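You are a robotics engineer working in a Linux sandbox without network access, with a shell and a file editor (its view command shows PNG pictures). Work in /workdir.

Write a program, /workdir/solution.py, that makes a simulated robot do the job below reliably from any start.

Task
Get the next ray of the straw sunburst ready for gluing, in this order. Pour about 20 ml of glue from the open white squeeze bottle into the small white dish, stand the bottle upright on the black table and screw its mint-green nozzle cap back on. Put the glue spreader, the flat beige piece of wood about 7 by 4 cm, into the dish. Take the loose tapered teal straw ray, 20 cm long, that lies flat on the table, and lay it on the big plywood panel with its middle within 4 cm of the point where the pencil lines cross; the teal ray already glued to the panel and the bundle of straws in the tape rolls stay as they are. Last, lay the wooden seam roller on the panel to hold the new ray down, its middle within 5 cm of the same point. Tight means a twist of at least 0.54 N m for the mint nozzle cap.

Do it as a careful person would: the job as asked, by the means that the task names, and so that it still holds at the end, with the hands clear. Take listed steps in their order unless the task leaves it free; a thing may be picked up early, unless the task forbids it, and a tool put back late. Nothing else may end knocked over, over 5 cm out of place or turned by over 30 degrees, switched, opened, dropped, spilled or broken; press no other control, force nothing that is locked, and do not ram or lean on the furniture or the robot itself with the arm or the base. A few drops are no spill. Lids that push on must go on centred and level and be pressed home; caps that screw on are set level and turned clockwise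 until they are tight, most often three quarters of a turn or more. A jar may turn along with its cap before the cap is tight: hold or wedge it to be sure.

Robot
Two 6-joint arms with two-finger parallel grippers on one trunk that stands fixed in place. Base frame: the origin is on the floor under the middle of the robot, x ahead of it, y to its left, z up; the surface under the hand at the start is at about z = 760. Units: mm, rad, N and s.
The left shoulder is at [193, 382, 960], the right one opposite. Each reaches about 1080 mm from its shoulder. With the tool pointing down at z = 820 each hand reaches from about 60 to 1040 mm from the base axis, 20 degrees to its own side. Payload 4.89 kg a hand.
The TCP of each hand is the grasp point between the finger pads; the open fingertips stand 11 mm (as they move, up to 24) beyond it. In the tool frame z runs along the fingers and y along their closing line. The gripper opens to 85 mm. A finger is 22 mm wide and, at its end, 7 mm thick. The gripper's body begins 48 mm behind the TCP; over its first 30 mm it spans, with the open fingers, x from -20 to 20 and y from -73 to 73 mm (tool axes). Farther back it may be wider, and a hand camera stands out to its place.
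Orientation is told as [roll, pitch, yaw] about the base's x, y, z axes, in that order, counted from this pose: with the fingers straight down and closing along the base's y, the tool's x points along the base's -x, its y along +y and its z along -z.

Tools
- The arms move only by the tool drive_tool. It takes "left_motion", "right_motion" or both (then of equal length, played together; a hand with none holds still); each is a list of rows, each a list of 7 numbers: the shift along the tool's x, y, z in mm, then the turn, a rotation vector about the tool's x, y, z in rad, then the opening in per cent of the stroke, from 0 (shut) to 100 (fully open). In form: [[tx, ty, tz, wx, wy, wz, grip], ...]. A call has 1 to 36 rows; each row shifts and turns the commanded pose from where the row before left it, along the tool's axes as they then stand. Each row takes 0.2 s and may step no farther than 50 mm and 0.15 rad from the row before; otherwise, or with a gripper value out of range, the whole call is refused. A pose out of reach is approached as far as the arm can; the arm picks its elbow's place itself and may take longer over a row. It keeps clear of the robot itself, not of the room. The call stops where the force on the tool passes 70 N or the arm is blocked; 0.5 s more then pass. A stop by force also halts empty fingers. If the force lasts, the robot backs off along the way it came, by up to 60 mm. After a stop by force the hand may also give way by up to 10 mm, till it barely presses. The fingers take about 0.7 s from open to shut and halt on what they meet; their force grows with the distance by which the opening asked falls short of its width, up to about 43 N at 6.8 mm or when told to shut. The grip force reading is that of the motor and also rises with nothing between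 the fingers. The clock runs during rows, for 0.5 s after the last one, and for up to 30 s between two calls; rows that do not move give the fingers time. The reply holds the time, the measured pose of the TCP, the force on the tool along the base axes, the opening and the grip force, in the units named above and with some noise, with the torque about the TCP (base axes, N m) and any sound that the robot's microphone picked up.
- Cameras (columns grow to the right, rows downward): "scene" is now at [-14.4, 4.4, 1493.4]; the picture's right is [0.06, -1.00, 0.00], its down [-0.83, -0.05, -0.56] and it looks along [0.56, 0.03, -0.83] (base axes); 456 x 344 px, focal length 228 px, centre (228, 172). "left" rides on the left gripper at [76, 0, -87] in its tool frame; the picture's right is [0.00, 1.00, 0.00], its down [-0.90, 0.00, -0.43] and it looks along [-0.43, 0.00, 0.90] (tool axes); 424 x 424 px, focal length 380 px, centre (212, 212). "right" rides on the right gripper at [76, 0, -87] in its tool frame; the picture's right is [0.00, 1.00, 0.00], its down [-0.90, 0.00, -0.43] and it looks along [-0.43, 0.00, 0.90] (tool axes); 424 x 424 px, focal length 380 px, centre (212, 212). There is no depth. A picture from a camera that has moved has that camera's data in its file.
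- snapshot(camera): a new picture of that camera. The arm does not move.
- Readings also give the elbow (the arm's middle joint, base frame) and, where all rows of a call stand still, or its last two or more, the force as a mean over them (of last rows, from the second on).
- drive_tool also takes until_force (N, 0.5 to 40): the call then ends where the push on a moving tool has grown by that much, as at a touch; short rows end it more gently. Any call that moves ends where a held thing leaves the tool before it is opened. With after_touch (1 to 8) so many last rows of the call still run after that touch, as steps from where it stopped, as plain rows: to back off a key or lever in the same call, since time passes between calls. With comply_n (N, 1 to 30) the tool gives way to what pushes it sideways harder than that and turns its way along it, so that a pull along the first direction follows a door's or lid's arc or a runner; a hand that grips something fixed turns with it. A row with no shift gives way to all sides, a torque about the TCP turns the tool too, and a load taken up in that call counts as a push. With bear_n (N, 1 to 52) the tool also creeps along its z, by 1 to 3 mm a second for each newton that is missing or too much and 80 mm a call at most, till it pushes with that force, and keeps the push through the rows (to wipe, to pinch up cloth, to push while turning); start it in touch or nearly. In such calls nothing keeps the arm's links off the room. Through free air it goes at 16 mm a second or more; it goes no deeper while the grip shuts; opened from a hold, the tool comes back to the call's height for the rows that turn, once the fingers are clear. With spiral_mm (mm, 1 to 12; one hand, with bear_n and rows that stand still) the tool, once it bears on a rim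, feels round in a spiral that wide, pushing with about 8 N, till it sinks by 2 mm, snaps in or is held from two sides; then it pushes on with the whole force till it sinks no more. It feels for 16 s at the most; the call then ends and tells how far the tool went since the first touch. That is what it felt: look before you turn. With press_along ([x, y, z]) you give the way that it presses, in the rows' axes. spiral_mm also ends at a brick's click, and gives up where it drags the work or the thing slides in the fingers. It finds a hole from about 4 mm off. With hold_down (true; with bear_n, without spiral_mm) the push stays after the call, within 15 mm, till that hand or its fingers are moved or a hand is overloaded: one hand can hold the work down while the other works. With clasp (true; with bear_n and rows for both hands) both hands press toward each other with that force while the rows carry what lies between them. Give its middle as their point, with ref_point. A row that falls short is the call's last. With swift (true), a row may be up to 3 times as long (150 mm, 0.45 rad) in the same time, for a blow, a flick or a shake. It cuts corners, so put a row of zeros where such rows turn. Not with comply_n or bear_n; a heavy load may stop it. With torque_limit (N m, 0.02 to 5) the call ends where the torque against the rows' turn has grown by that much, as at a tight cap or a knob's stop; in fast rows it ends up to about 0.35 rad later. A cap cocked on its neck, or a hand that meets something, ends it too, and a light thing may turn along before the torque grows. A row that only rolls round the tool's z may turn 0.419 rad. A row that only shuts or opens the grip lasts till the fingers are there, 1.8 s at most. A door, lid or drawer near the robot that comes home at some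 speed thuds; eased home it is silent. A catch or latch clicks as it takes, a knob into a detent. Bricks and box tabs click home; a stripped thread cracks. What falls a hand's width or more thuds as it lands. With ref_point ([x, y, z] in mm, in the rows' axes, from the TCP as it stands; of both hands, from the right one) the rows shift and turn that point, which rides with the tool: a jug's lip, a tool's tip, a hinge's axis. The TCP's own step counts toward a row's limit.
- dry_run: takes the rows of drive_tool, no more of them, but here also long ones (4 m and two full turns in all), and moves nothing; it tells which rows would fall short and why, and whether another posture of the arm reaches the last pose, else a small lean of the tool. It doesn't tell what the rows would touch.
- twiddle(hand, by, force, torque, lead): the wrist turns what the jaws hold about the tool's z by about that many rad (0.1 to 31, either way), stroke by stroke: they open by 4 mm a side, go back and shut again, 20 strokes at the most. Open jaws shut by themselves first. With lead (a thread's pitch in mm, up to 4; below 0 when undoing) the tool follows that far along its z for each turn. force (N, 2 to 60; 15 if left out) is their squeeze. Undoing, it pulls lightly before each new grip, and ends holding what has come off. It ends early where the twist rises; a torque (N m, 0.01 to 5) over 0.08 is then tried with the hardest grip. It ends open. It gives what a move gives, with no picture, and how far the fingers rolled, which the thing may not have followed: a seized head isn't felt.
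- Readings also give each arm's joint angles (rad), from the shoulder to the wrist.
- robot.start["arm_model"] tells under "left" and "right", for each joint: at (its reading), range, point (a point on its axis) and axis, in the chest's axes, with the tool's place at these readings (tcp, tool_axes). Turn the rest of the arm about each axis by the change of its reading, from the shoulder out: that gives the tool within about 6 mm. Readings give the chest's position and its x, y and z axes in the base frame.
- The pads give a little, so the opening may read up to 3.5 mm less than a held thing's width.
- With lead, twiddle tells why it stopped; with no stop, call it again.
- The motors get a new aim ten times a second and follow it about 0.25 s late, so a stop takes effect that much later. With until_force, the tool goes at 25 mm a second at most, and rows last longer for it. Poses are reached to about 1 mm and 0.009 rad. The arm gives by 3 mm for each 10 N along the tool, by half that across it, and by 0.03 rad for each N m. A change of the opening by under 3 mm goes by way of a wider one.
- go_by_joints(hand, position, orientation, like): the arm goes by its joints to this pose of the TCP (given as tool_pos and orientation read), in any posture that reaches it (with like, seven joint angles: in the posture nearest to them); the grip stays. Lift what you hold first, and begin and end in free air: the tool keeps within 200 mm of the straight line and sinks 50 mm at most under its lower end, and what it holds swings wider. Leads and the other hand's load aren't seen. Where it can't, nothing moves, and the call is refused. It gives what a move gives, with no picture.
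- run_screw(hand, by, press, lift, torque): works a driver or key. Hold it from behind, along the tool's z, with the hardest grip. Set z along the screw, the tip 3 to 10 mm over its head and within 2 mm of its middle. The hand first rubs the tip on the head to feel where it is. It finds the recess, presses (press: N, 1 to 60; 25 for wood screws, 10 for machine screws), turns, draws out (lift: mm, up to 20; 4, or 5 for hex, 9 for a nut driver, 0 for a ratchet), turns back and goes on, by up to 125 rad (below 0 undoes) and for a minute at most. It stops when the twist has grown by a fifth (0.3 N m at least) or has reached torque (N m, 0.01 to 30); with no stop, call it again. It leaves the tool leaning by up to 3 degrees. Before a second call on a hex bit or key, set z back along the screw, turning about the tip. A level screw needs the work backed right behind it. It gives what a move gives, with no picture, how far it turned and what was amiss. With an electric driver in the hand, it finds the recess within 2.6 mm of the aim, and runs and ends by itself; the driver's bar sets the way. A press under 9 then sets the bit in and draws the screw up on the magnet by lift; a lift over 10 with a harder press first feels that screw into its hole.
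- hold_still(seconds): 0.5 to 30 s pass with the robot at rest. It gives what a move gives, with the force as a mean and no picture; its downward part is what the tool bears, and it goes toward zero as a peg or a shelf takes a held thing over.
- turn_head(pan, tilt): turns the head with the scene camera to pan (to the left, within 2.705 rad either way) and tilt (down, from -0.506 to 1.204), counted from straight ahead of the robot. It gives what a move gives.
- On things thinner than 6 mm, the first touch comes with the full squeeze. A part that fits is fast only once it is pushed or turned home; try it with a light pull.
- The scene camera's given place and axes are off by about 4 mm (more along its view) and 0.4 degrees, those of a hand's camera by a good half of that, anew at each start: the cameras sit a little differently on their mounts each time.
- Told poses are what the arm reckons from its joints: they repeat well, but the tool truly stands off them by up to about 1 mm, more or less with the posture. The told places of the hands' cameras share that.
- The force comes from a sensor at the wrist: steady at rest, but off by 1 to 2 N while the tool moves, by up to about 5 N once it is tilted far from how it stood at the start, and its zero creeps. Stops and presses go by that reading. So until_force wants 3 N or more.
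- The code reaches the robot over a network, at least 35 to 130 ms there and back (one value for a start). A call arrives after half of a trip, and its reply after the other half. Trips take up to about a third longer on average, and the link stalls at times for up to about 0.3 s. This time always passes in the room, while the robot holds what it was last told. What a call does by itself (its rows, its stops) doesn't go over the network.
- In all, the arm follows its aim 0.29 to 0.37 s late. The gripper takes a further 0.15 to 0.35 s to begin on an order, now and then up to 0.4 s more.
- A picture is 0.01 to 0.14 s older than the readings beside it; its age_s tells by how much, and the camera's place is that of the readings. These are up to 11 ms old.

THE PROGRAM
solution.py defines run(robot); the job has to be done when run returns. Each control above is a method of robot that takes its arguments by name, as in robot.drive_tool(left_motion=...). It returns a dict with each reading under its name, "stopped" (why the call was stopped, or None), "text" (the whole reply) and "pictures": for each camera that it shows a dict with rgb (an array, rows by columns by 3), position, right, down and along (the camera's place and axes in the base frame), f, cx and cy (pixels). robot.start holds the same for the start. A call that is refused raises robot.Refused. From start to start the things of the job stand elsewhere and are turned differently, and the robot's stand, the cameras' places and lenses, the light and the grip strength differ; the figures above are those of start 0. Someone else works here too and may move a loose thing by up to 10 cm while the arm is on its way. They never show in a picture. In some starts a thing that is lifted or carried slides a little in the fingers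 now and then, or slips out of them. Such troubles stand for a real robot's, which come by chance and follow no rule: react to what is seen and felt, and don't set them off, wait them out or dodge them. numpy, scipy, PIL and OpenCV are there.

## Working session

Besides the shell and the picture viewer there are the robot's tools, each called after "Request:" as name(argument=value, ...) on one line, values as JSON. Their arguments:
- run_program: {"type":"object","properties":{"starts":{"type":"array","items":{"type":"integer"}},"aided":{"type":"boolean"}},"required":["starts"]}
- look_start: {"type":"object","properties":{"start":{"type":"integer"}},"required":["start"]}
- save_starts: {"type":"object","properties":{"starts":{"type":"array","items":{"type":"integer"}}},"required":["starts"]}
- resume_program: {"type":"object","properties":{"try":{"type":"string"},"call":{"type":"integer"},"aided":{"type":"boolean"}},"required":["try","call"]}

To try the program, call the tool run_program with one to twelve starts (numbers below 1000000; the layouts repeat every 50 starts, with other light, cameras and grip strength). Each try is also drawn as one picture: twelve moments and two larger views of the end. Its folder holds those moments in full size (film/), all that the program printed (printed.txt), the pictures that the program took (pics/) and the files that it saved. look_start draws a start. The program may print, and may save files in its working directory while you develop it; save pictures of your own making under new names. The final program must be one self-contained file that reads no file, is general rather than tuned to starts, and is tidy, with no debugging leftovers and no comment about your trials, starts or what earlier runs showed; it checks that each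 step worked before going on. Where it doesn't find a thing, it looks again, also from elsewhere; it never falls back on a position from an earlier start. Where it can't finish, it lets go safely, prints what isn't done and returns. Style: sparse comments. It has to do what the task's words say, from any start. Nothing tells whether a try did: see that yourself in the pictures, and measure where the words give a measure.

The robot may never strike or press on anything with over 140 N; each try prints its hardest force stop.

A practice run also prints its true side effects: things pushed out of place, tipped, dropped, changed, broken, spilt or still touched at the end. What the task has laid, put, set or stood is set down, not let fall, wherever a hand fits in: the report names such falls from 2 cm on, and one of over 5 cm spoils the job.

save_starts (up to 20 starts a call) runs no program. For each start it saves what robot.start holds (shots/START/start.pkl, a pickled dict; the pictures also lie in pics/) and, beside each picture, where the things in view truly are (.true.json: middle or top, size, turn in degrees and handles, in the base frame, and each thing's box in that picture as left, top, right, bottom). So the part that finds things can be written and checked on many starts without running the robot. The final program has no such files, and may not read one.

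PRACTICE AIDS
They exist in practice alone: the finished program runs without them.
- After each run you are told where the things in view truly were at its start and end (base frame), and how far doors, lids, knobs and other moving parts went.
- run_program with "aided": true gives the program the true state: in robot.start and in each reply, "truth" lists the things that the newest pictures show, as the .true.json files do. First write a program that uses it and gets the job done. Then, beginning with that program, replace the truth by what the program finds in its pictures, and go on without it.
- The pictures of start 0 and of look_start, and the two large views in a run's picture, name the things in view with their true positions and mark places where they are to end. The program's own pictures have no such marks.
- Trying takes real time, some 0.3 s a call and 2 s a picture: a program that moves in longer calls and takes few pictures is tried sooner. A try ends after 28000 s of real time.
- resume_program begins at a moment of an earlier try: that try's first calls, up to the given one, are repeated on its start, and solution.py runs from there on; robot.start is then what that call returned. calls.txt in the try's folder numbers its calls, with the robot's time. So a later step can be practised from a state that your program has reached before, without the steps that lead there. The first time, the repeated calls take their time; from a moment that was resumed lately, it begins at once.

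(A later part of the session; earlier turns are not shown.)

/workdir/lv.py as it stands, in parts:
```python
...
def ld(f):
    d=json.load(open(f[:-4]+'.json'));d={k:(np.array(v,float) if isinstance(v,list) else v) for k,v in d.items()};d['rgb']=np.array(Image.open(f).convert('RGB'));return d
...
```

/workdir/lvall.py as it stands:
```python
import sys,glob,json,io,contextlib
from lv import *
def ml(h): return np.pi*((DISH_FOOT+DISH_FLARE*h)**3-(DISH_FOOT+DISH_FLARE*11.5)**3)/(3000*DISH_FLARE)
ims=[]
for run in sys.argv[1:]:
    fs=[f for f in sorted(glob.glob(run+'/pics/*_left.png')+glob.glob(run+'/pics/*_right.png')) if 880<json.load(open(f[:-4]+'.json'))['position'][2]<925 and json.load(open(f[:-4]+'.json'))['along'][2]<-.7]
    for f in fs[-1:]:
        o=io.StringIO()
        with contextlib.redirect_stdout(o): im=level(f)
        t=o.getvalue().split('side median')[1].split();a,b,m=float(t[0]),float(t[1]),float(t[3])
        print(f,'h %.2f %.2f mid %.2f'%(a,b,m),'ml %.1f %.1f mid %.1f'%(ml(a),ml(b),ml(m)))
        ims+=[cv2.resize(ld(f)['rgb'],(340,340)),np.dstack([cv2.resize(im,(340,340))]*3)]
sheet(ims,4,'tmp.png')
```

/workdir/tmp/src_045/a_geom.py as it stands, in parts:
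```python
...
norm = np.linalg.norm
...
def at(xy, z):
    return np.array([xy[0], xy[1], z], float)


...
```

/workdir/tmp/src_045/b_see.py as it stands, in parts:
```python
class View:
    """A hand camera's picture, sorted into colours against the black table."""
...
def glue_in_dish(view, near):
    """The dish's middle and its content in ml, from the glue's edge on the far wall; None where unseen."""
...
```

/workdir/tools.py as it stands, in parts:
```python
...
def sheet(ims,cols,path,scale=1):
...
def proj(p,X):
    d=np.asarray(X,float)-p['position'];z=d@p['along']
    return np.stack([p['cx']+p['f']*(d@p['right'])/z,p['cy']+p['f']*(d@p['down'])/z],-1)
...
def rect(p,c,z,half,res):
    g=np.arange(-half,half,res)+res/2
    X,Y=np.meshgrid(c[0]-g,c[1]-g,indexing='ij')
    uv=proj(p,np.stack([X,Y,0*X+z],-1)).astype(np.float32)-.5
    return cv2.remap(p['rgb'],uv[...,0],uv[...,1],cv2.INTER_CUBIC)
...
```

Request:
run_program(starts=[501,504,513,517,522,531,534,538,541,547])

```text
start 501: the program ran to its end; ended at 494 s after 265 calls; force stops 0; side effects: none; picture: runs/045_start501/film.png
truly, at the start (base frame, mm): white glue bottle middle [518.0, 602.0, 833.0], turned -37.0 degrees; white glue dish middle [720.0, 650.0, 774.0], turned 90.0 degrees; black work table top [760.0, 250.0, 760.0], turned 90.0 degrees; veneer glue spreader middle [834.0, 580.0, 762.0], turned -140.0 degrees; cut teal ray middle [600.0, -80.0, 760.0], its own corners [[700.0, -84.0, 760.0], [500.0, -71.0, 760.0], [500.0, -80.0, 760.0], [700.0, -85.0, 760.0]], 100% lying open; pencilled plywood panel middle [699.0, 249.0, 765.0], turned 135.0 degrees; wooden seam roller middle [780.0, 59.0, 773.0], turned 135.0 degrees; veneer slip middle [584.0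, 34.0, 760.0], turned 92.0 degrees; mint nozzle cap middle [510.0, 470.0, 786.0], turned 90.0 degrees; masking tape roll middle [656.0, 490.0, 814.0], turned -70.0 degrees; seam roller wheel middle [738.0, 8.0, 775.0], turned to -1.4 degrees (shut 0.0, open 360.0); masking tape roll middle [656.0, 489.0, 778.0], turned 160.0 degrees; small hammer middle [604.0, -205.0, 771.0], turned 28.0 degrees; masking tape roll middle [850.0, -60.0, 886.0], turned 70.0 degrees
truly, at the end (base frame, mm): white glue bottle middle [504.0, 307.0, 833.0], turned -86.0 degrees; white glue dish middle [720.0, 650.0, 774.0], turned 90.0 degrees; black work table top [760.0, 250.0, 760.0], turned 90.0 degrees; veneer glue spreader middle [720.0, 651.0, 776.0], turned -180.0 degrees; cut teal ray middle [707.0, 247.0, 769.0], its own corners [[768.0, 326.0, 769.0], [642.0, 171.0, 769.0], [649.0, 165.0, 769.0], [769.0, 325.0, 769.0]], 100% lying open; pencilled plywood panel middle [699.0, 249.0, 765.0], turned 135.0 degrees; wooden seam roller middle [701.0, 250.0, 783.0], turned 141.0 degrees; mint nozzle cap middle [504.0, 307.0, 919.0], turned 13.0 degrees; seam roller wheel middle [664.0, 195.0, 784.0], turned to -0.7 degrees (shut 0.0, open 360.0); white straightedge middle [672.0, 380.0, 773.0], turned 90.0 degrees; masking tape roll middle [656.0, 490.0, 814.0], turned -70.0 degrees; masking tape roll middle [656.0, 489.0, 778.0], turned 160.0 degrees; masking tape roll middle [850.0, -60.0, 886.0], turned 70.0 degrees; long teal straw middle [877.0, -50.0, 884.0], its own corners [[823.0, -42.0, 760.0], [944.0, -67.0, 1001.0], [944.0, -59.0, 1001.0], [823.0, -34.0, 761.0]], 82% lying open; masking tape roll middle [851.0, -57.0, 850.0], turned -30.0 degrees; long teal straw middle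 [884.0, -62.0, 892.0], its own corners [[814.0, -50.0, 760.0], [973.0, -87.0, 1011.0], [974.0, -78.0, 1011.0], [816.0, -42.0, 760.0]], 93% lying open
truly, parts that move: seam roller wheel turns from 0 (shut) to 360 (open) degrees: -1.4 at the start, -1.6 to -0.7 on the way, -0.7 at the end; press platen slides from 0 (shut) to 58 (open) mm: 0 at the start, 0 to 0 on the way, 0 at the end; press hand wheel turns from 0 (shut) to 2088 (open) degrees: 0 at the start, 0 to 0 on the way, 0 at the end
All done.

start 504: the program ran to its end; ended at 457 s after 258 calls; force stops 0; side effects: none; picture: runs/045_start504/film.png
truly, at the start (base frame, mm): white glue bottle middle [561.0, 575.0, 833.0], turned -158.0 degrees; white glue dish middle [678.0, 570.0, 774.0], turned 95.0 degrees; black work table top [760.0, 200.0, 760.0], turned 90.0 degrees; veneer glue spreader middle [848.0, 514.0, 762.0], turned 88.0 degrees; cut teal ray middle [600.0, -130.0, 760.0], its own corners [[700.0, -134.0, 760.0], [500.0, -121.0, 760.0], [500.0, -130.0, 760.0], [700.0, -135.0, 760.0]], 100% lying open; pencilled plywood panel middle [699.0, 199.0, 765.0], turned 135.0 degrees; wooden seam roller middle [780.0, 9.0, 773.0], turned 135.0 degrees; masking tape roll middle [656.0, 440.0, 814.0], turned -70.0 degrees; straw sliver middle [654.0, 439.0, 787.0], its own corners [[674.0, 406.0, 760.0], [632.0, 468.0, 817.0], [635.0, 470.0, 817.0], [677.0, 408.0, 760.0]], 100% lying open; mint nozzle cap middle [510.0, 420.0, 786.0], turned 90.0 degrees; masking tape roll middle [656.0, 439.0, 778.0], turned 160.0 degrees; red glue brush middle [570.0, 675.0, 764.0], turned 6.0 degrees; straw sliver middle [675.0, 446.0, 761.0], its own corners [[687.0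, 424.0, 760.0], [669.0, 470.0, 760.0], [664.0, 468.0, 760.0], [681.0, 422.0, 760.0]], 100% lying open; veneer slip middle [584.0, -16.0, 760.0], turned 92.0 degrees; white straightedge middle [672.0, 330.0, 773.0], turned 90.0 degrees
truly, at the end (base frame, mm): white glue bottle middle [503.0, 259.0, 833.0], turned 170.0 degrees; white glue dish middle [678.0, 570.0, 774.0], turned 95.0 degrees; black work table top [760.0, 200.0, 760.0], turned 90.0 degrees; veneer glue spreader middle [678.0, 570.0, 776.0], turned -1.0 degrees; cut teal ray middle [701.0, 198.0, 769.0], its own corners [[766.0, 274.0, 769.0], [632.0, 125.0, 769.0], [639.0, 119.0, 769.0], [766.0, 273.0, 769.0]], 100% lying open; pencilled plywood panel middle [699.0, 199.0, 765.0], turned 135.0 degrees; wooden seam roller middle [706.0, 194.0, 783.0], turned -40.0 degrees; mint nozzle cap middle [503.0, 259.0, 919.0], turned 8.0 degrees; seam roller wheel middle [744.0, 249.0, 784.0], turned to 0.8 degrees (shut 0.0, open 360.0); white straightedge middle [672.0, 330.0, 773.0], turned 90.0 degrees; masking tape roll middle [656.0, 440.0, 814.0], turned -70.0 degrees; masking tape roll middle [656.0, 439.0, 778.0], turned 160.0 degrees; masking tape roll middle [850.0, -110.0, 886.0], turned 70.0 degrees; long teal straw middle [877.0, -100.0, 884.0], its own corners [[823.0, -92.0, 760.0], [944.0, -117.0, 1001.0], [944.0, -109.0, 1001.0], [823.0, -84.0, 761.0]], 82% lying open; masking tape roll middle [851.0, -108.0, 850.0], turned -30.0 degrees; long teal straw middle [884.0, -113.0, 892.0], its own corners [[814.0, -101.0, 760.0], [972.0, -137.0, 1011.0], [974.0, -129.0, 1011.0], [816.0, -93.0, 760.0]], 93% lying open
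truly, parts that move: press platen slides from 0 (shut) to 58 (open) mm: 0 at the start, 0 to 0 on the way, 0 at the end; press hand wheel turns from 0 (shut) to 2088 (open) degrees: 0 at the start, 0 to 0 on the way, 0 at the end; seam roller wheel turns from 0 (shut) to 360 (open) degrees: -1.4 at the start, -1.6 to 0.8 on the way, 0.8 at the end
All done.

start 513: the program ran to its end; ended at 527 s after 276 calls; force stops 0; side effects: none; picture: runs/045_start513/film.png
truly, at the start (base frame, mm): white glue bottle middle [647.0, 616.0, 833.0], turned -111.0 degrees; white glue dish middle [797.0, 645.0, 774.0], turned 60.0 degrees; black work table top [810.0, 250.0, 760.0], turned 90.0 degrees; veneer glue spreader middle [1011.0, 516.0, 762.0], turned -178.0 degrees; cut teal ray middle [650.0, -80.0, 760.0], its own corners [[750.0, -84.0, 760.0], [550.0, -71.0, 760.0], [550.0, -80.0, 760.0], [750.0, -85.0, 760.0]], 100% lying open; pencilled plywood panel middle [749.0, 249.0, 765.0], turned 135.0 degrees; wooden seam roller middle [830.0, 59.0, 773.0], turned 135.0 degrees; veneer slip middle [634.0, 34.0, 760.0], turned 92.0 degrees; mint nozzle cap middle [560.0, 470.0, 786.0], turned 90.0 degrees; seam roller wheel middle [788.0, 8.0, 775.0], turned to -1.4 degrees (shut 0.0, open 360.0); masking tape roll middle [706.0, 490.0, 814.0], turned -70.0 degrees; masking tape roll middle [900.0, -60.0, 886.0], turned 70.0 degrees; small hammer middle [654.0, -205.0, 771.0], turned 28.0 degrees; masking tape roll middle [706.0, 489.0, 778.0], turned 160.0 degrees; masking tape roll middle [901.0, -58.0, 850.0], turned -30.0 degrees; masking tape roll middle [899.0, -62.0, 814.0], turned -130.0 degrees
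truly, at the end (base frame, mm): white glue bottle middle [550.0, 311.0, 833.0], turned -175.0 degrees; white glue dish middle [797.0, 645.0, 774.0], turned 60.0 degrees; black work table top [810.0, 250.0, 760.0], turned 90.0 degrees; cut teal ray middle [761.0, 232.0, 769.0], its own corners [[857.0, 260.0, 769.0], [664.0, 208.0, 769.0], [666.0, 200.0, 769.0], [858.0, 259.0, 769.0]], 100% lying open; pencilled plywood panel middle [749.0, 249.0, 765.0], turned 135.0 degrees; wooden seam roller middle [756.0, 226.0, 783.0], turned -75.0 degrees; mint nozzle cap middle [550.0, 311.0, 919.0], turned -12.0 degrees; seam roller wheel middle [819.0, 249.0, 784.0], turned to -1.3 degrees (shut 0.0, open 360.0); white straightedge middle [722.0, 380.0, 773.0], turned 90.0 degrees; masking tape roll middle [706.0, 490.0, 814.0], turned -70.0 degrees; masking tape roll middle [706.0, 489.0, 778.0], turned 160.0 degrees; masking tape roll middle [900.0, -60.0, 886.0], turned 70.0 degrees; long teal straw middle [927.0, -50.0, 884.0], its own corners [[873.0, -42.0, 760.0], [994.0, -67.0, 1001.0], [994.0, -59.0, 1001.0], [873.0, -34.0, 761.0]], 82% lying open; masking tape roll middle [901.0, -58.0, 850.0], turned -30.0 degrees; long teal straw middle [934.0, -63.0, 892.0], its own corners [[864.0, -51.0, 760.0], [1022.0, -87.0, 1011.0], [1024.0, -79.0, 1011.0], [866.0, -43.0, 760.0]], 93% lying open; masking tape roll middle [899.0, -62.0, 814.0], turned -130.0 degrees
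truly, parts that move: seam roller wheel turns from 0 (shut) to 360 (open) degrees: -1.4 at the start, -1.8 to -1.3 on the way, -1.3 at the end; press hand wheel turns from 0 (shut) to 2088 (open) degrees: 0 at the start, 0 to 0 on the way, 0 at the end; press platen slides from 0 (shut) to 58 (open) mm: 0 at the start, 0 to 0 on the way, 0 at the end
All done.

start 517: the program ran to its end; ended at 480 s after 261 calls; force stops 0; side effects: none; picture: runs/045_start517/film.png
truly, at the start (base frame, mm): white glue bottle middle [531.0, 623.0, 833.0], turned 4.0 degrees; white glue dish middle [764.0, 646.0, 774.0], turned 158.0 degrees; black work table top [760.0, 250.0, 760.0], turned 90.0 degrees; veneer glue spreader middle [803.0, 530.0, 762.0], turned 123.0 degrees; cut teal ray middle [600.0, -80.0, 760.0], its own corners [[700.0, -84.0, 760.0], [500.0, -71.0, 760.0], [500.0, -80.0, 760.0], [700.0, -85.0, 760.0]], 100% lying open; pencilled plywood panel middle [699.0, 249.0, 765.0], turned 135.0 degrees; wooden seam roller middle [780.0, 59.0, 773.0], turned 135.0 degrees; veneer slip middle [584.0, 34.0, 760.0], turned 92.0 degrees; mint nozzle cap middle [510.0, 470.0, 786.0], turned 90.0 degrees; masking tape roll middle [656.0, 490.0, 814.0], turned -70.0 degrees; red glue brush middle [570.0, 725.0, 764.0], turned 6.0 degrees; seam roller wheel middle [738.0, 8.0, 775.0], turned to -1.4 degrees (shut 0.0, open 360.0); masking tape roll middle [656.0, 489.0, 778.0], turned 160.0 degrees; small hammer middle [604.0, -205.0, 771.0], turned 28.0 degrees; masking tape roll middle [850.0, -60.0, 886.0], turned 70.0 degrees
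truly, at the end (base frame, mm): white glue bottle middle [502.0, 306.0, 833.0], turned -86.0 degrees; white glue dish middle [764.0, 646.0, 774.0], turned 158.0 degrees; black work table top [760.0, 250.0, 760.0], turned 90.0 degrees; cut teal ray middle [703.0, 244.0, 769.0], its own corners [[768.0, 319.0, 769.0], [633.0, 171.0, 769.0], [640.0, 165.0, 769.0], [769.0, 318.0, 769.0]], 100% lying open; pencilled plywood panel middle [699.0, 249.0, 765.0], turned 135.0 degrees; wooden seam roller middle [699.0, 250.0, 783.0], turned 139.0 degrees; mint nozzle cap middle [502.0, 306.0, 919.0], turned -3.0 degrees; seam roller wheel middle [660.0, 196.0, 784.0], turned to -3.5 degrees (shut 0.0, open 360.0); white straightedge middle [672.0, 380.0, 773.0], turned 90.0 degrees; masking tape roll middle [656.0, 490.0, 814.0], turned -70.0 degrees; masking tape roll middle [656.0, 489.0, 778.0], turned 160.0 degrees; masking tape roll middle [850.0, -60.0, 886.0], turned 70.0 degrees; long teal straw middle [877.0, -50.0, 884.0], its own corners [[823.0, -42.0, 760.0], [944.0, -67.0, 1001.0], [944.0, -59.0, 1001.0], [823.0, -34.0, 761.0]], 82% lying open; masking tape roll middle [851.0, -58.0, 850.0], turned -30.0 degrees; long teal straw middle [884.0, -63.0, 892.0], its own corners [[814.0, -51.0, 760.0], [972.0, -87.0, 1011.0], [974.0, -79.0, 1011.0], [816.0, -43.0, 760.0]], 93% lying open; masking tape roll middle [849.0, -62.0, 814.0], turned -130.0 degrees
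truly, parts that move: seam roller wheel turns from 0 (shut) to 360 (open) degrees: -1.4 at the start, -4.5 to -1.4 on the way, -3.5 at the end; press hand wheel turns from 0 (shut) to 2088 (open) degrees: 0 at the start, 0 to 0 on the way, 0 at the end; press platen slides from 0 (shut) to 58 (open) mm: 0 at the start, 0 to 0 on the way, 0 at the end
All done.

start 522: the program ran to its end; ended at 501 s after 263 calls; force stops 0; side effects: none; picture: runs/045_start522/film.png
truly, at the start (base frame, mm): white glue bottle middle [559.0, 517.0, 833.0], turned -152.0 degrees; white glue dish middle [780.0, 537.0, 774.0], turned 97.0 degrees; black work table top [760.0, 150.0, 760.0], turned 90.0 degrees; veneer glue spreader middle [810.0, 430.0, 762.0], turned 90.0 degrees; cut teal ray middle [600.0, -180.0, 760.0], its own corners [[700.0, -184.0, 760.0], [500.0, -171.0, 760.0], [500.0, -180.0, 760.0], [700.0, -185.0, 760.0]], 100% lying open; pencilled plywood panel middle [699.0, 149.0, 765.0], turned 135.0 degrees; wooden seam roller middle [986.0, -1.0, 773.0], turned 19.0 degrees; veneer slip middle [584.0, -66.0, 760.0], turned 92.0 degrees; masking tape roll middle [850.0, -160.0, 886.0], turned 70.0 degrees; red glue brush middle [570.0, 625.0, 764.0], turned 6.0 degrees; masking tape roll middle [851.0, -158.0, 850.0], turned -30.0 degrees; long teal straw middle [877.0, -150.0, 884.0], its own corners [[823.0, -142.0, 760.0], [944.0, -167.0, 1001.0], [944.0, -159.0, 1001.0], [823.0, -134.0, 761.0]], 82% lying open; long teal straw middle [884.0, -163.0, 892.0], its own corners [[814.0, -151.0, 760.0], [972.0, -187.0, 1011.0], [974.0, -179.0, 1011.0], [816.0, -143.0, 760.0]], 93% lying open; long teal straw middle [875.0, -182.0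, 889.0], its own corners [[814.0, -170.0, 761.0], [949.0, -209.0, 1008.0], [952.0, -201.0, 1008.0], [817.0, -162.0, 760.0]], 91% lying open; masking tape roll middle [656.0, 390.0, 814.0], turned -70.0 degrees; white straightedge middle [672.0, 280.0, 773.0], turned 90.0 degrees
truly, at the end (base frame, mm): white glue bottle middle [499.0, 206.0, 833.0], turned 139.0 degrees; white glue dish middle [780.0, 537.0, 774.0], turned 97.0 degrees; black work table top [760.0, 150.0, 760.0], turned 90.0 degrees; veneer glue spreader middle [781.0, 537.0, 776.0], turned 0.0 degrees; cut teal ray middle [711.0, 144.0, 769.0], its own corners [[776.0, 220.0, 769.0], [650.0, 65.0, 769.0], [643.0, 71.0, 769.0], [775.0, 221.0, 769.0]], 100% lying open; pencilled plywood panel middle [699.0, 149.0, 765.0], turned 135.0 degrees; wooden seam roller middle [714.0, 139.0, 783.0], turned -40.0 degrees; mint nozzle cap middle [499.0, 206.0, 919.0], turned -8.0 degrees; seam roller wheel middle [753.0, 193.0, 784.0], turned to -2.0 degrees (shut 0.0, open 360.0); white straightedge middle [672.0, 280.0, 773.0], turned 90.0 degrees; masking tape roll middle [656.0, 390.0, 814.0], turned -70.0 degrees; masking tape roll middle [656.0, 389.0, 778.0], turned 160.0 degrees; masking tape roll middle [850.0, -160.0, 886.0], turned 70.0 degrees; long teal straw middle [877.0, -150.0, 884.0], its own corners [[823.0, -142.0, 760.0], [944.0, -167.0, 1001.0], [944.0, -159.0, 1001.0], [823.0, -134.0, 761.0]], 82% lying open; masking tape roll middle [851.0, -158.0, 850.0], turned -30.0 degrees; long teal straw middle [884.0, -163.0, 892.0], its own corners [[814.0, -151.0, 760.0], [972.0, -187.0, 1011.0], [974.0, -179.0, 1011.0], [816.0, -143.0, 760.0]], 93% lying open
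truly, parts that move: press platen slides from 0 (shut) to 58 (open) mm: 0 at the start, 0 to 0 on the way, 0 at the end; press hand wheel turns from 0 (shut) to 2088 (open) degrees: 0 at the start, 0 to 0 on the way, 0 at the end; seam roller wheel turns from 0 (shut) to 360 (open) degrees: -1.4 at the start, -2 to -1.3 on the way, -2 at the end
All done.

start 531: the program ran to its end; ended at 529 s after 280 calls; force stops 0; side effects: none; picture: runs/045_start531/film.png
truly, at the start (base frame, mm): white glue bottle middle [459.0, 531.0, 833.0], turned -23.0 degrees; white glue dish middle [640.0, 533.0, 774.0], turned -8.0 degrees; black work table top [710.0, 150.0, 760.0], turned 90.0 degrees; veneer glue spreader middle [779.0, 508.0, 762.0], turned 131.0 degrees; cut teal ray middle [550.0, -180.0, 760.0], its own corners [[650.0, -184.0, 760.0], [450.0, -171.0, 760.0], [450.0, -180.0, 760.0], [650.0, -185.0, 760.0]], 100% lying open; pencilled plywood panel middle [649.0, 149.0, 765.0], turned 135.0 degrees; wooden seam roller middle [602.0, -134.0, 773.0], turned -85.0 degrees; masking tape roll middle [606.0, 390.0, 814.0], turned -70.0 degrees; straw sliver middle [604.0, 389.0, 787.0], its own corners [[624.0, 356.0, 760.0], [582.0, 418.0, 817.0], [585.0, 420.0, 817.0], [627.0, 358.0, 760.0]], 100% lying open; masking tape roll middle [606.0, 389.0, 778.0], turned 160.0 degrees; red glue brush middle [520.0, 625.0, 764.0], turned 6.0 degrees; veneer slip middle [534.0, -66.0, 760.0], turned 92.0 degrees; straw sliver middle [625.0, 396.0, 761.0], its own corners [[637.0, 374.0, 760.0], [619.0, 420.0, 760.0], [614.0, 418.0, 760.0], [631.0, 372.0, 760.0]], 100% lying open; mint nozzle cap middle [460.0, 370.0, 786.0], turned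 90.0 degrees; seam roller wheel middle [668.0, -122.0, 775.0], turned to -1.4 degrees (shut 0.0, open 360.0)
truly, at the end (base frame, mm): white glue bottle middle [449.0, 214.0, 833.0], turned -91.0 degrees; white glue dish middle [640.0, 533.0, 774.0], turned -8.0 degrees; black work table top [710.0, 150.0, 760.0], turned 90.0 degrees; veneer glue spreader middle [640.0, 534.0, 775.0], turned 0.0 degrees; cut teal ray middle [658.0, 141.0, 769.0], its own corners [[720.0, 220.0, 769.0], [592.0, 66.0, 769.0], [599.0, 60.0, 769.0], [721.0, 219.0, 769.0]], 100% lying open; pencilled plywood panel middle [649.0, 149.0, 765.0], turned 135.0 degrees; wooden seam roller middle [660.0, 136.0, 783.0], turned -40.0 degrees; mint nozzle cap middle [449.0, 214.0, 919.0], turned -6.0 degrees; seam roller wheel middle [698.0, 191.0, 784.0], turned to 304.9 degrees (shut 0.0, open 360.0); white straightedge middle [622.0, 280.0, 773.0], turned 90.0 degrees; masking tape roll middle [606.0, 390.0, 814.0], turned -70.0 degrees; masking tape roll middle [606.0, 389.0, 778.0], turned 160.0 degrees; masking tape roll middle [800.0, -160.0, 886.0], turned 70.0 degrees; long teal straw middle [827.0, -150.0, 884.0], its own corners [[773.0, -142.0, 760.0], [894.0, -167.0, 1001.0], [894.0, -159.0, 1001.0], [773.0, -134.0, 761.0]], 82% lying open; masking tape roll middle [801.0, -158.0, 850.0], turned -30.0 degrees; long teal straw middle [834.0, -163.0, 892.0], its own corners [[764.0, -151.0, 760.0], [922.0, -187.0, 1011.0], [924.0, -179.0, 1011.0], [766.0, -143.0, 760.0]], 93% lying open
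truly, parts that move: seam roller wheel turns from 0 (shut) to 360 (open) degrees: -1.4 at the start, -13 to 305.6 on the way, 304.9 at the end; press platen slides from 0 (shut) to 58 (open) mm: 0 at the start, 0 to 0 on the way, 0 at the end; press hand wheel turns from 0 (shut) to 2088 (open) degrees: 0 at the start, 0 to 0 on the way, 0 at the end
Trouble: the left hand did not get through: the held thing slid in the fingers.
All done.

start 534: the program ran to its end; ended at 561 s after 304 calls; force stops 0; side effects: none; picture: runs/045_start534/film.png
truly, at the start (base frame, mm): white glue bottle middle [508.0, 543.0, 833.0], turned -159.0 degrees; white glue dish middle [720.0, 550.0, 774.0], turned 90.0 degrees; black work table top [760.0, 150.0, 760.0], turned 90.0 degrees; veneer glue spreader middle [814.0, 532.0, 762.0], turned -7.0 degrees; cut teal ray middle [600.0, -180.0, 760.0], its own corners [[700.0, -184.0, 760.0], [500.0, -171.0, 760.0], [500.0, -180.0, 760.0], [700.0, -185.0, 760.0]], 100% lying open; pencilled plywood panel middle [699.0, 149.0, 765.0], turned 135.0 degrees; wooden seam roller middle [622.0, -139.0, 773.0], turned -98.0 degrees; mint nozzle cap middle [510.0, 370.0, 786.0], turned 90.0 degrees; masking tape roll middle [656.0, 390.0, 814.0], turned -70.0 degrees; red glue brush middle [570.0, 625.0, 764.0], turned 6.0 degrees; veneer slip middle [584.0, -66.0, 760.0], turned 92.0 degrees; masking tape roll middle [656.0, 389.0, 778.0], turned 160.0 degrees; white straightedge middle [672.0, 280.0, 773.0], turned 90.0 degrees; seam roller wheel middle [688.0, -142.0, 775.0], turned to -1.4 degrees (shut 0.0, open 360.0); press hand wheel middle [591.0, 885.0, 1016.0], turned to 0.0 degrees (shut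 0.0, open 2088.0)
truly, at the end (base frame, mm): white glue bottle middle [496.0, 213.0, 833.0], turned 124.0 degrees; white glue dish middle [720.0, 550.0, 774.0], turned 90.0 degrees; black work table top [760.0, 150.0, 760.0], turned 90.0 degrees; veneer glue spreader middle [720.0, 550.0, 775.0], turned -120.0 degrees; cut teal ray middle [709.0, 145.0, 769.0], its own corners [[771.0, 223.0, 769.0], [642.0, 71.0, 769.0], [649.0, 65.0, 769.0], [772.0, 222.0, 769.0]], 100% lying open; pencilled plywood panel middle [699.0, 149.0, 765.0], turned 135.0 degrees; wooden seam roller middle [710.0, 138.0, 783.0], turned -42.0 degrees; mint nozzle cap middle [496.0, 213.0, 919.0], turned -13.0 degrees; seam roller wheel middle [750.0, 191.0, 784.0], turned to -8.4 degrees (shut 0.0, open 360.0); white straightedge middle [672.0, 280.0, 773.0], turned 90.0 degrees; masking tape roll middle [656.0, 390.0, 814.0], turned -70.0 degrees; masking tape roll middle [656.0, 389.0, 778.0], turned 160.0 degrees; masking tape roll middle [850.0, -160.0, 886.0], turned 70.0 degrees; long teal straw middle [877.0, -150.0, 884.0], its own corners [[823.0, -142.0, 760.0], [944.0, -167.0, 1001.0], [944.0, -159.0, 1001.0], [823.0, -134.0, 761.0]], 82% lying open; masking tape roll middle [851.0, -158.0, 850.0], turned -30.0 degrees; long teal straw middle [884.0, -163.0, 892.0], its own corners [[814.0, -151.0, 760.0], [972.0, -187.0, 1011.0], [974.0, -179.0, 1011.0], [816.0, -143.0, 760.0]], 93% lying open
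truly, parts that move: seam roller wheel turns from 0 (shut) to 360 (open) degrees: -1.4 at the start, -8.4 to -1.4 on the way, -8.4 at the end; press hand wheel turns from 0 (shut) to 2088 (open) degrees: 0 at the start, 0 to 0 on the way, 0 at the end; press platen slides from 0 (shut) to 58 (open) mm: 0 at the start, 0 to 0 on the way, 0 at the end
All done.

start 538: the program ran to its end; ended at 452 s after 266 calls; force stops 0; side effects: none; picture: runs/045_start538/film.png
truly, at the start (base frame, mm): white glue bottle middle [524.0, 595.0, 833.0], turned -137.0 degrees; white glue dish middle [720.0, 650.0, 774.0], turned 90.0 degrees; black work table top [760.0, 250.0, 760.0], turned 90.0 degrees; veneer glue spreader middle [835.0, 617.0, 762.0], turned -178.0 degrees; cut teal ray middle [600.0, -80.0, 760.0], its own corners [[700.0, -84.0, 760.0], [500.0, -71.0, 760.0], [500.0, -80.0, 760.0], [700.0, -85.0, 760.0]], 100% lying open; pencilled plywood panel middle [699.0, 249.0, 765.0], turned 135.0 degrees; mint nozzle cap middle [510.0, 470.0, 786.0], turned 90.0 degrees; masking tape roll middle [656.0, 490.0, 814.0], turned -70.0 degrees; masking tape roll middle [656.0, 489.0, 778.0], turned 160.0 degrees; red glue brush middle [570.0, 725.0, 764.0], turned 6.0 degrees; white straightedge middle [672.0, 380.0, 773.0], turned 90.0 degrees; veneer slip middle [584.0, 34.0, 760.0], turned 92.0 degrees
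truly, at the end (base frame, mm): white glue bottle middle [502.0, 306.0, 833.0], turned -176.0 degrees; white glue dish middle [720.0, 650.0, 774.0], turned 90.0 degrees; black work table top [760.0, 250.0, 760.0], turned 90.0 degrees; veneer glue spreader middle [720.0, 650.0, 776.0], turned -179.0 degrees; cut teal ray middle [706.0, 243.0, 769.0], its own corners [[771.0, 319.0, 769.0], [638.0, 170.0, 769.0], [644.0, 164.0, 769.0], [772.0, 318.0, 769.0]], 100% lying open; pencilled plywood panel middle [699.0, 249.0, 765.0], turned 135.0 degrees; wooden seam roller middle [713.0, 237.0, 783.0], turned -39.0 degrees; mint nozzle cap middle [502.0, 306.0, 919.0], turned 24.0 degrees; seam roller wheel middle [750.0, 292.0, 784.0], turned to -2.2 degrees (shut 0.0, open 360.0); white straightedge middle [672.0, 380.0, 773.0], turned 90.0 degrees; masking tape roll middle [656.0, 490.0, 814.0], turned -70.0 degrees; masking tape roll middle [656.0, 489.0, 778.0], turned 160.0 degrees; masking tape roll middle [850.0, -60.0, 886.0], turned 70.0 degrees; long teal straw middle [877.0, -50.0, 884.0], its own corners [[823.0, -42.0, 760.0], [944.0, -67.0, 1001.0], [944.0, -59.0, 1001.0], [823.0, -34.0, 761.0]], 82% lying open; masking tape roll middle [851.0, -58.0, 850.0], turned -30.0 degrees; long teal straw middle [884.0, -63.0, 892.0], its own corners [[814.0, -51.0, 760.0], [972.0, -87.0, 1011.0], [974.0, -79.0, 1011.0], [816.0, -43.0, 760.0]], 93% lying open
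truly, parts that move: press hand wheel turns from 0 (shut) to 2088 (open) degrees: 0 at the start, 0 to 0 on the way, 0 at the end; press platen slides from 0 (shut) to 58 (open) mm: 0 at the start, 0 to 0 on the way, 0 at the end; seam roller wheel turns from 0 (shut) to 360 (open) degrees: -1.4 at the start, -2.3 to -1.1 on the way, -2.2 at the end
All done.

start 541: the program ran to its end; ended at 461 s after 256 calls; force stops 0; side effects: none; picture: runs/045_start541/film.png
truly, at the start (base frame, mm): white glue bottle middle [470.0, 606.0, 833.0], turned 68.0 degrees; white glue dish middle [738.0, 672.0, 774.0], turned -65.0 degrees; black work table top [710.0, 250.0, 760.0], turned 90.0 degrees; veneer glue spreader middle [766.0, 569.0, 762.0], turned 167.0 degrees; cut teal ray middle [550.0, -80.0, 760.0], its own corners [[650.0, -84.0, 760.0], [450.0, -71.0, 760.0], [450.0, -80.0, 760.0], [650.0, -85.0, 760.0]], 100% lying open; pencilled plywood panel middle [649.0, 249.0, 765.0], turned 135.0 degrees; wooden seam roller middle [963.0, 130.0, 773.0], turned 48.0 degrees; veneer slip middle [534.0, 34.0, 760.0], turned 92.0 degrees; masking tape roll middle [800.0, -60.0, 886.0], turned 70.0 degrees; long teal straw middle [827.0, -50.0, 884.0], its own corners [[773.0, -42.0, 760.0], [894.0, -67.0, 1001.0], [894.0, -59.0, 1001.0], [773.0, -34.0, 761.0]], 82% lying open; masking tape roll middle [801.0, -58.0, 850.0], turned -30.0 degrees; mint nozzle cap middle [460.0, 470.0, 786.0], turned 90.0 degrees; long teal straw middle [834.0, -63.0, 892.0], its own corners [[764.0, -51.0, 760.0], [922.0, -87.0, 1011.0], [924.0, -79.0, 1011.0], [766.0, -43.0, 760.0]], 93% lying open; long teal straw middle [825.0, -82.0, 889.0], its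 own corners [[764.0, -70.0, 761.0], [899.0, -109.0, 1008.0], [902.0, -101.0, 1008.0], [767.0, -62.0, 760.0]], 91% lying open; long teal straw middle [841.0, -75.0, 896.0], its own corners [[763.0, -60.0, 760.0], [947.0, -107.0, 1009.0], [950.0, -99.0, 1009.0], [765.0, -52.0, 760.0]], 100% lying open; masking tape roll middle [799.0, -62.0, 814.0], turned -130.0 degrees
truly, at the end (base frame, mm): white glue bottle middle [450.0, 315.0, 833.0], turned 33.0 degrees; white glue dish middle [738.0, 672.0, 774.0], turned -65.0 degrees; black work table top [710.0, 250.0, 760.0], turned 90.0 degrees; veneer glue spreader middle [738.0, 672.0, 776.0], turned 0.0 degrees; cut teal ray middle [653.0, 238.0, 769.0], its own corners [[717.0, 315.0, 769.0], [593.0, 158.0, 769.0], [586.0, 164.0, 769.0], [716.0, 315.0, 769.0]], 100% lying open; pencilled plywood panel middle [649.0, 249.0, 765.0], turned 135.0 degrees; wooden seam roller middle [657.0, 236.0, 783.0], turned -39.0 degrees; mint nozzle cap middle [450.0, 315.0, 919.0], turned 21.0 degrees; seam roller wheel middle [694.0, 292.0, 784.0], turned to -0.7 degrees (shut 0.0, open 360.0); white straightedge middle [622.0, 380.0, 773.0], turned 90.0 degrees; masking tape roll middle [606.0, 490.0, 814.0], turned -70.0 degrees; masking tape roll middle [606.0, 489.0, 778.0], turned 160.0 degrees; masking tape roll middle [800.0, -60.0, 886.0], turned 70.0 degrees; long teal straw middle [827.0, -50.0, 884.0], its own corners [[773.0, -42.0, 760.0], [894.0, -67.0, 1001.0], [894.0, -59.0, 1001.0], [773.0, -34.0, 761.0]], 82% lying open; masking tape roll middle [801.0, -58.0, 850.0], turned -30.0 degrees; long teal straw middle [834.0, -63.0, 892.0], its own corners [[764.0, -51.0, 760.0], [922.0, -87.0, 1011.0], [924.0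, -79.0, 1011.0], [766.0, -43.0, 760.0]], 93% lying open
truly, parts that move: press platen slides from 0 (shut) to 58 (open) mm: 0 at the start, 0 to 0 on the way, 0 at the end; press hand wheel turns from 0 (shut) to 2088 (open) degrees: 0 at the start, 0 to 0 on the way, 0 at the end; seam roller wheel turns from 0 (shut) to 360 (open) degrees: -1.4 at the start, -1.4 to -0.7 on the way, -0.7 at the end
All done.

start 547: the program ran to its end; ended at 462 s after 257 calls; force stops 0; side effects: none; picture: runs/045_start547/film.png
truly, at the start (base frame, mm): white glue bottle middle [490.0, 614.0, 833.0], turned 107.0 degrees; white glue dish middle [670.0, 650.0, 774.0], turned 90.0 degrees; black work table top [710.0, 250.0, 760.0], turned 90.0 degrees; veneer glue spreader middle [790.0, 626.0, 762.0], turned -125.0 degrees; cut teal ray middle [550.0, -80.0, 760.0], its own corners [[650.0, -84.0, 760.0], [450.0, -71.0, 760.0], [450.0, -80.0, 760.0], [650.0, -85.0, 760.0]], 100% lying open; pencilled plywood panel middle [649.0, 249.0, 765.0], turned 135.0 degrees; wooden seam roller middle [730.0, 59.0, 773.0], turned 135.0 degrees; mint nozzle cap middle [460.0, 470.0, 786.0], turned 90.0 degrees; veneer slip middle [534.0, 34.0, 760.0], turned 92.0 degrees; masking tape roll middle [606.0, 490.0, 814.0], turned -70.0 degrees; masking tape roll middle [606.0, 489.0, 778.0], turned 160.0 degrees
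truly, at the end (base frame, mm): white glue bottle middle [455.0, 312.0, 833.0], turned 27.0 degrees; white glue dish middle [670.0, 650.0, 774.0], turned 90.0 degrees; black work table top [710.0, 250.0, 760.0], turned 90.0 degrees; cut teal ray middle [657.0, 237.0, 769.0], its own corners [[721.0, 314.0, 769.0], [589.0, 164.0, 769.0], [595.0, 158.0, 769.0], [722.0, 313.0, 769.0]], 100% lying open; pencilled plywood panel middle [649.0, 249.0, 765.0], turned 135.0 degrees; wooden seam roller middle [660.0, 235.0, 783.0], turned -39.0 degrees; mint nozzle cap middle [455.0, 312.0, 919.0], turned 5.0 degrees; seam roller wheel middle [697.0, 291.0, 784.0], turned to -2.6 degrees (shut 0.0, open 360.0); white straightedge middle [622.0, 380.0, 773.0], turned 90.0 degrees; masking tape roll middle [606.0, 490.0, 814.0], turned -70.0 degrees; masking tape roll middle [606.0, 489.0, 778.0], turned 160.0 degrees; masking tape roll middle [800.0, -60.0, 886.0], turned 70.0 degrees; long teal straw middle [827.0, -50.0, 884.0], its own corners [[773.0, -42.0, 760.0], [894.0, -67.0, 1001.0], [894.0, -59.0, 1001.0], [773.0, -34.0, 761.0]], 82% lying open; masking tape roll middle [801.0, -58.0, 850.0], turned -30.0 degrees; long teal straw middle [834.0, -63.0, 892.0], its own corners [[764.0, -51.0, 760.0], [922.0, -87.0, 1011.0], [924.0, -79.0, 1011.0], [766.0, -43.0, 760.0]], 93% lying open; masking tape roll middle [799.0, -62.0, 814.0], turned -130.0 degrees
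truly, parts that move: seam roller wheel turns from 0 (shut) to 360 (open) degrees: -1.4 at the start, -3.1 to -1.4 on the way, -2.6 at the end; press platen slides from 0 (shut) to 58 (open) mm: 0 at the start, 0 to 0 on the way, 0 at the end; press hand wheel turns from 0 (shut) to 2088 (open) degrees: 0 at the start, 0 to 0 on the way, 0 at the end
All done.
```

```bash
cd /workdir; python3 lvall.py runs/045_start* 2>&1 | cut -c1-220; cat endv.py; python3 endv.py runs/045_start513 runs/045_start517 runs/045_start547 runs/045_start531
```

```text
runs/045_start501/pics/240_left.png h 16.40 16.47 mid 16.47 ml 21.9 22.3 mid 22.3
runs/045_start504/pics/230_left.png h 10.60 16.45 mid 16.35 ml -3.7 22.2 mid 21.7
runs/045_start513/pics/242_left.png h 13.42 13.30 mid 12.55 ml 8.3 7.7 mid 4.5
runs/045_start517/pics/235_left.png h 12.77 15.20 mid 16.25 ml 5.4 16.3 mid 21.2
runs/045_start522/pics/235_left.png h 16.60 16.55 mid 16.65 ml 22.9 22.6 mid 23.1
runs/045_start531/pics/225_left.png h 10.45 16.30 mid 15.97 ml -4.3 21.4 mid 19.9
runs/045_start534/pics/253_left.png h 18.42 11.87 mid 13.45 ml 31.8 1.6 mid 8.4
runs/045_start538/pics/235_left.png h 16.45 16.42 mid 16.35 ml 22.2 22.0 mid 21.7
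runs/045_start541/pics/226_left.png h 11.17 16.45 mid 16.45 ml -1.4 22.2 mid 22.2
runs/045_start547/pics/230_left.png h 14.97 15.67 mid 16.52 ml 15.2 18.5 mid 22.5
import sys,glob
from PIL import Image,ImageDraw
runs=sys.argv[1:];n=len(runs)
im=Image.new('RGB',(320*4,320*((2*n+3)//4)))
for i,r in enumerate(runs):
    fs=sorted(f for f in glob.glob(r+'/pics/*.png') if 'scene' not in f)
    last=fs[-1];rays=[f for f in fs if 'right' in f and f!=last]
    for k,f in enumerate((rays[-1],last)):
        p=Image.open(f).crop((62,40,362,340)).resize((320,320),Image.LANCZOS);ImageDraw.Draw(p).text((4,4),r[-8:]+' '+f.split('/')[-1],fill=(255,0,0))
        j=2*i+k;im.paste(p,(320*(j%4),320*(j//4)))
im.save('tmp.png')
```

View /workdir/runs/045_start513/film.png

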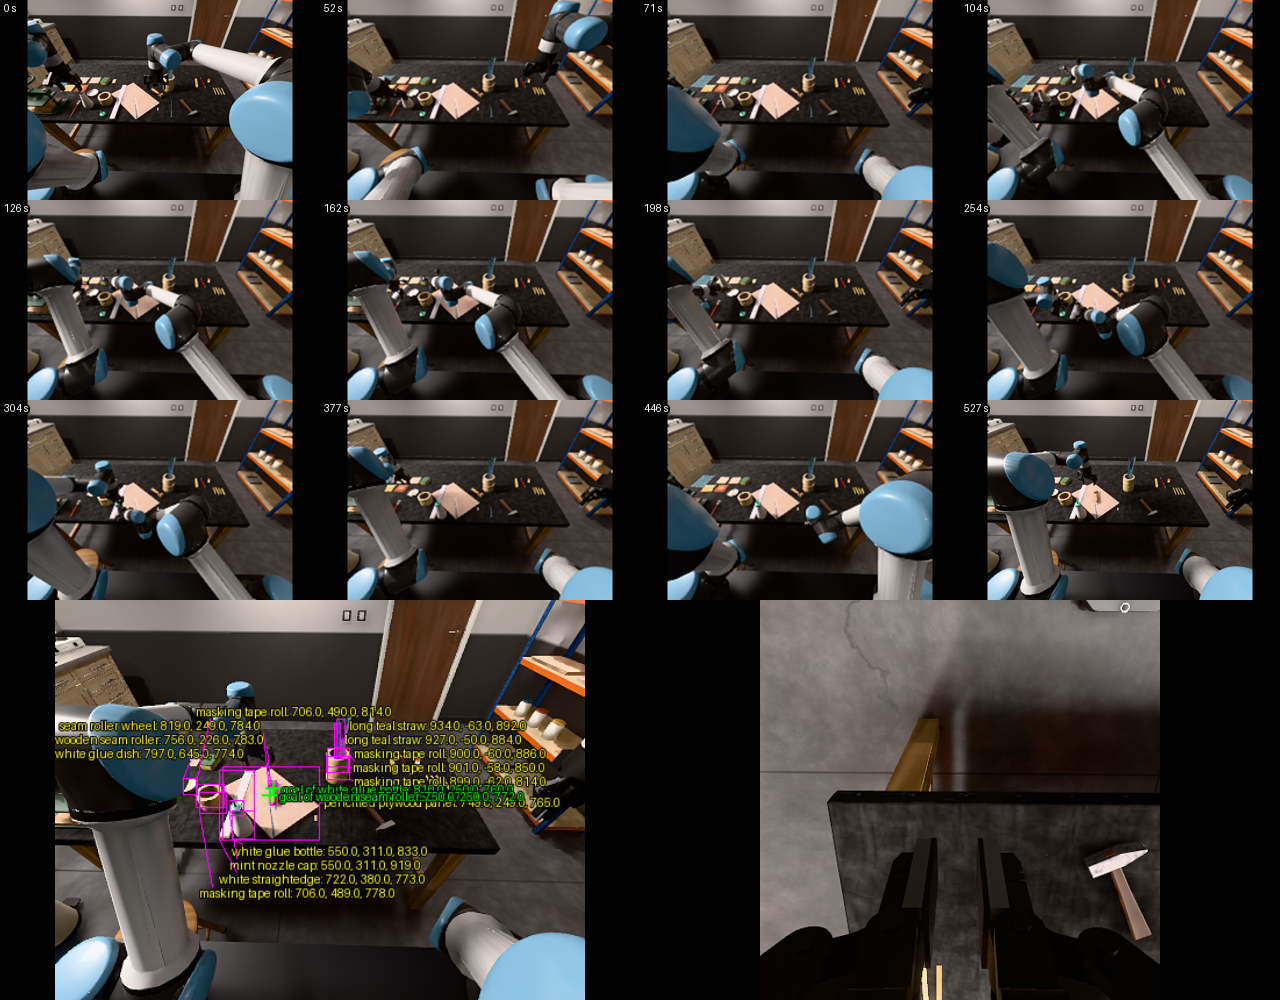

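```bash
cd /workdir; cp tmp.png tmp_end.png; cat lvall.py; cat > dq.py <<'E'
from lv import *
from PIL import ImageDraw
D={501:(720,650),504:(678,570),513:(797,645),517:(764,646),522:(780,537),531:(640,533),534:(720,550),538:(720,650),541:(738,672),547:(670,650)}
ims=[]
for s,xy in D.items():
    xy=np.array(xy,float);fs=sorted(f for f in glob.glob(f'runs/045_start{s}/pics/*.png') if 'scene' not in f)
    out=[];last=None;lefts=[]
    for f in fs:
        d=ld(f);uv=proj(d,at(xy,786));dist=norm(d['position']-at(xy,786))
        if 'right' in f and norm(uv-212)<40 and dist<560:
            ml=glue_in_dish(View(d,85),xy)[1];out.append(None if ml is None else round(float(ml),1));last=d
        if 'left' in f and norm(uv-212)<110 and dist<520: lefts.append((f,d))
    print(s,'first',out[:2],'last',out[-4:],len(out))
    for name,d in [('watch',last)]+[(f[-12:-9],d) for f,d in (lefts[-1:])]:
        im=Image.fromarray(rect(d,xy,778,62,.4));ImageDraw.Draw(im).text((3,3),f'{s} {name}',fill=(255,0,0));ims.append(np.array(im))
sheet(ims,6,'tmp.png')
E
python3 dq.py
```

```text
import sys,glob,json,io,contextlib
from lv import *
def ml(h): return np.pi*((DISH_FOOT+DISH_FLARE*h)**3-(DISH_FOOT+DISH_FLARE*11.5)**3)/(3000*DISH_FLARE)
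ims=[]
for run in sys.argv[1:]:
    fs=[f for f in sorted(glob.glob(run+'/pics/*_left.png')+glob.glob(run+'/pics/*_right.png')) if 880<json.load(open(f[:-4]+'.json'))['position'][2]<925 and json.load(open(f[:-4]+'.json'))['along'][2]<-.7]
    for f in fs[-1:]:
        o=io.StringIO()
        with contextlib.redirect_stdout(o): im=level(f)
        t=o.getvalue().split('side median')[1].split();a,b,m=float(t[0]),float(t[1]),float(t[3])
        print(f,'h %.2f %.2f mid %.2f'%(a,b,m),'ml %.1f %.1f mid %.1f'%(ml(a),ml(b),ml(m)))
        ims+=[cv2.resize(ld(f)['rgb'],(340,340)),np.dstack([cv2.resize(im,(340,340))]*3)]
sheet(ims,4,'tmp.png')
501 first [36.4, 35.8] last [53.8, 54.3, 58.2, 58.2] 42
504 first [37.6, 37.6] last [54.5, 56.8, 59.1, 59.8] 43
513 first [36.4, 36.2] last [53.6, 54.5, 59.1, 56.8] 44
517 first [35.8, 36.2] last [53.1, 53.6, 55.9, 59.6] 42
522 first [38.5, 38.3] last [55.9, 56.3, 59.1, 60.3] 41
531 first [37.6, 37.0] last [54.9, 55.9, 58.4, 58.6] 42
534 first [39.5, 39.3] last [56.3, 56.3, 61.2, 58.6] 46
538 first [36.2, 36.0] last [55.6, 55.9, 59.3, 58.2] 46
541 first [37.0, 37.0] last [55.2, 54.7, 57.2, 58.6] 42
547 first [38.3, 38.3] last [54.9, 57.2, 60.3, 60.5] 43
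```

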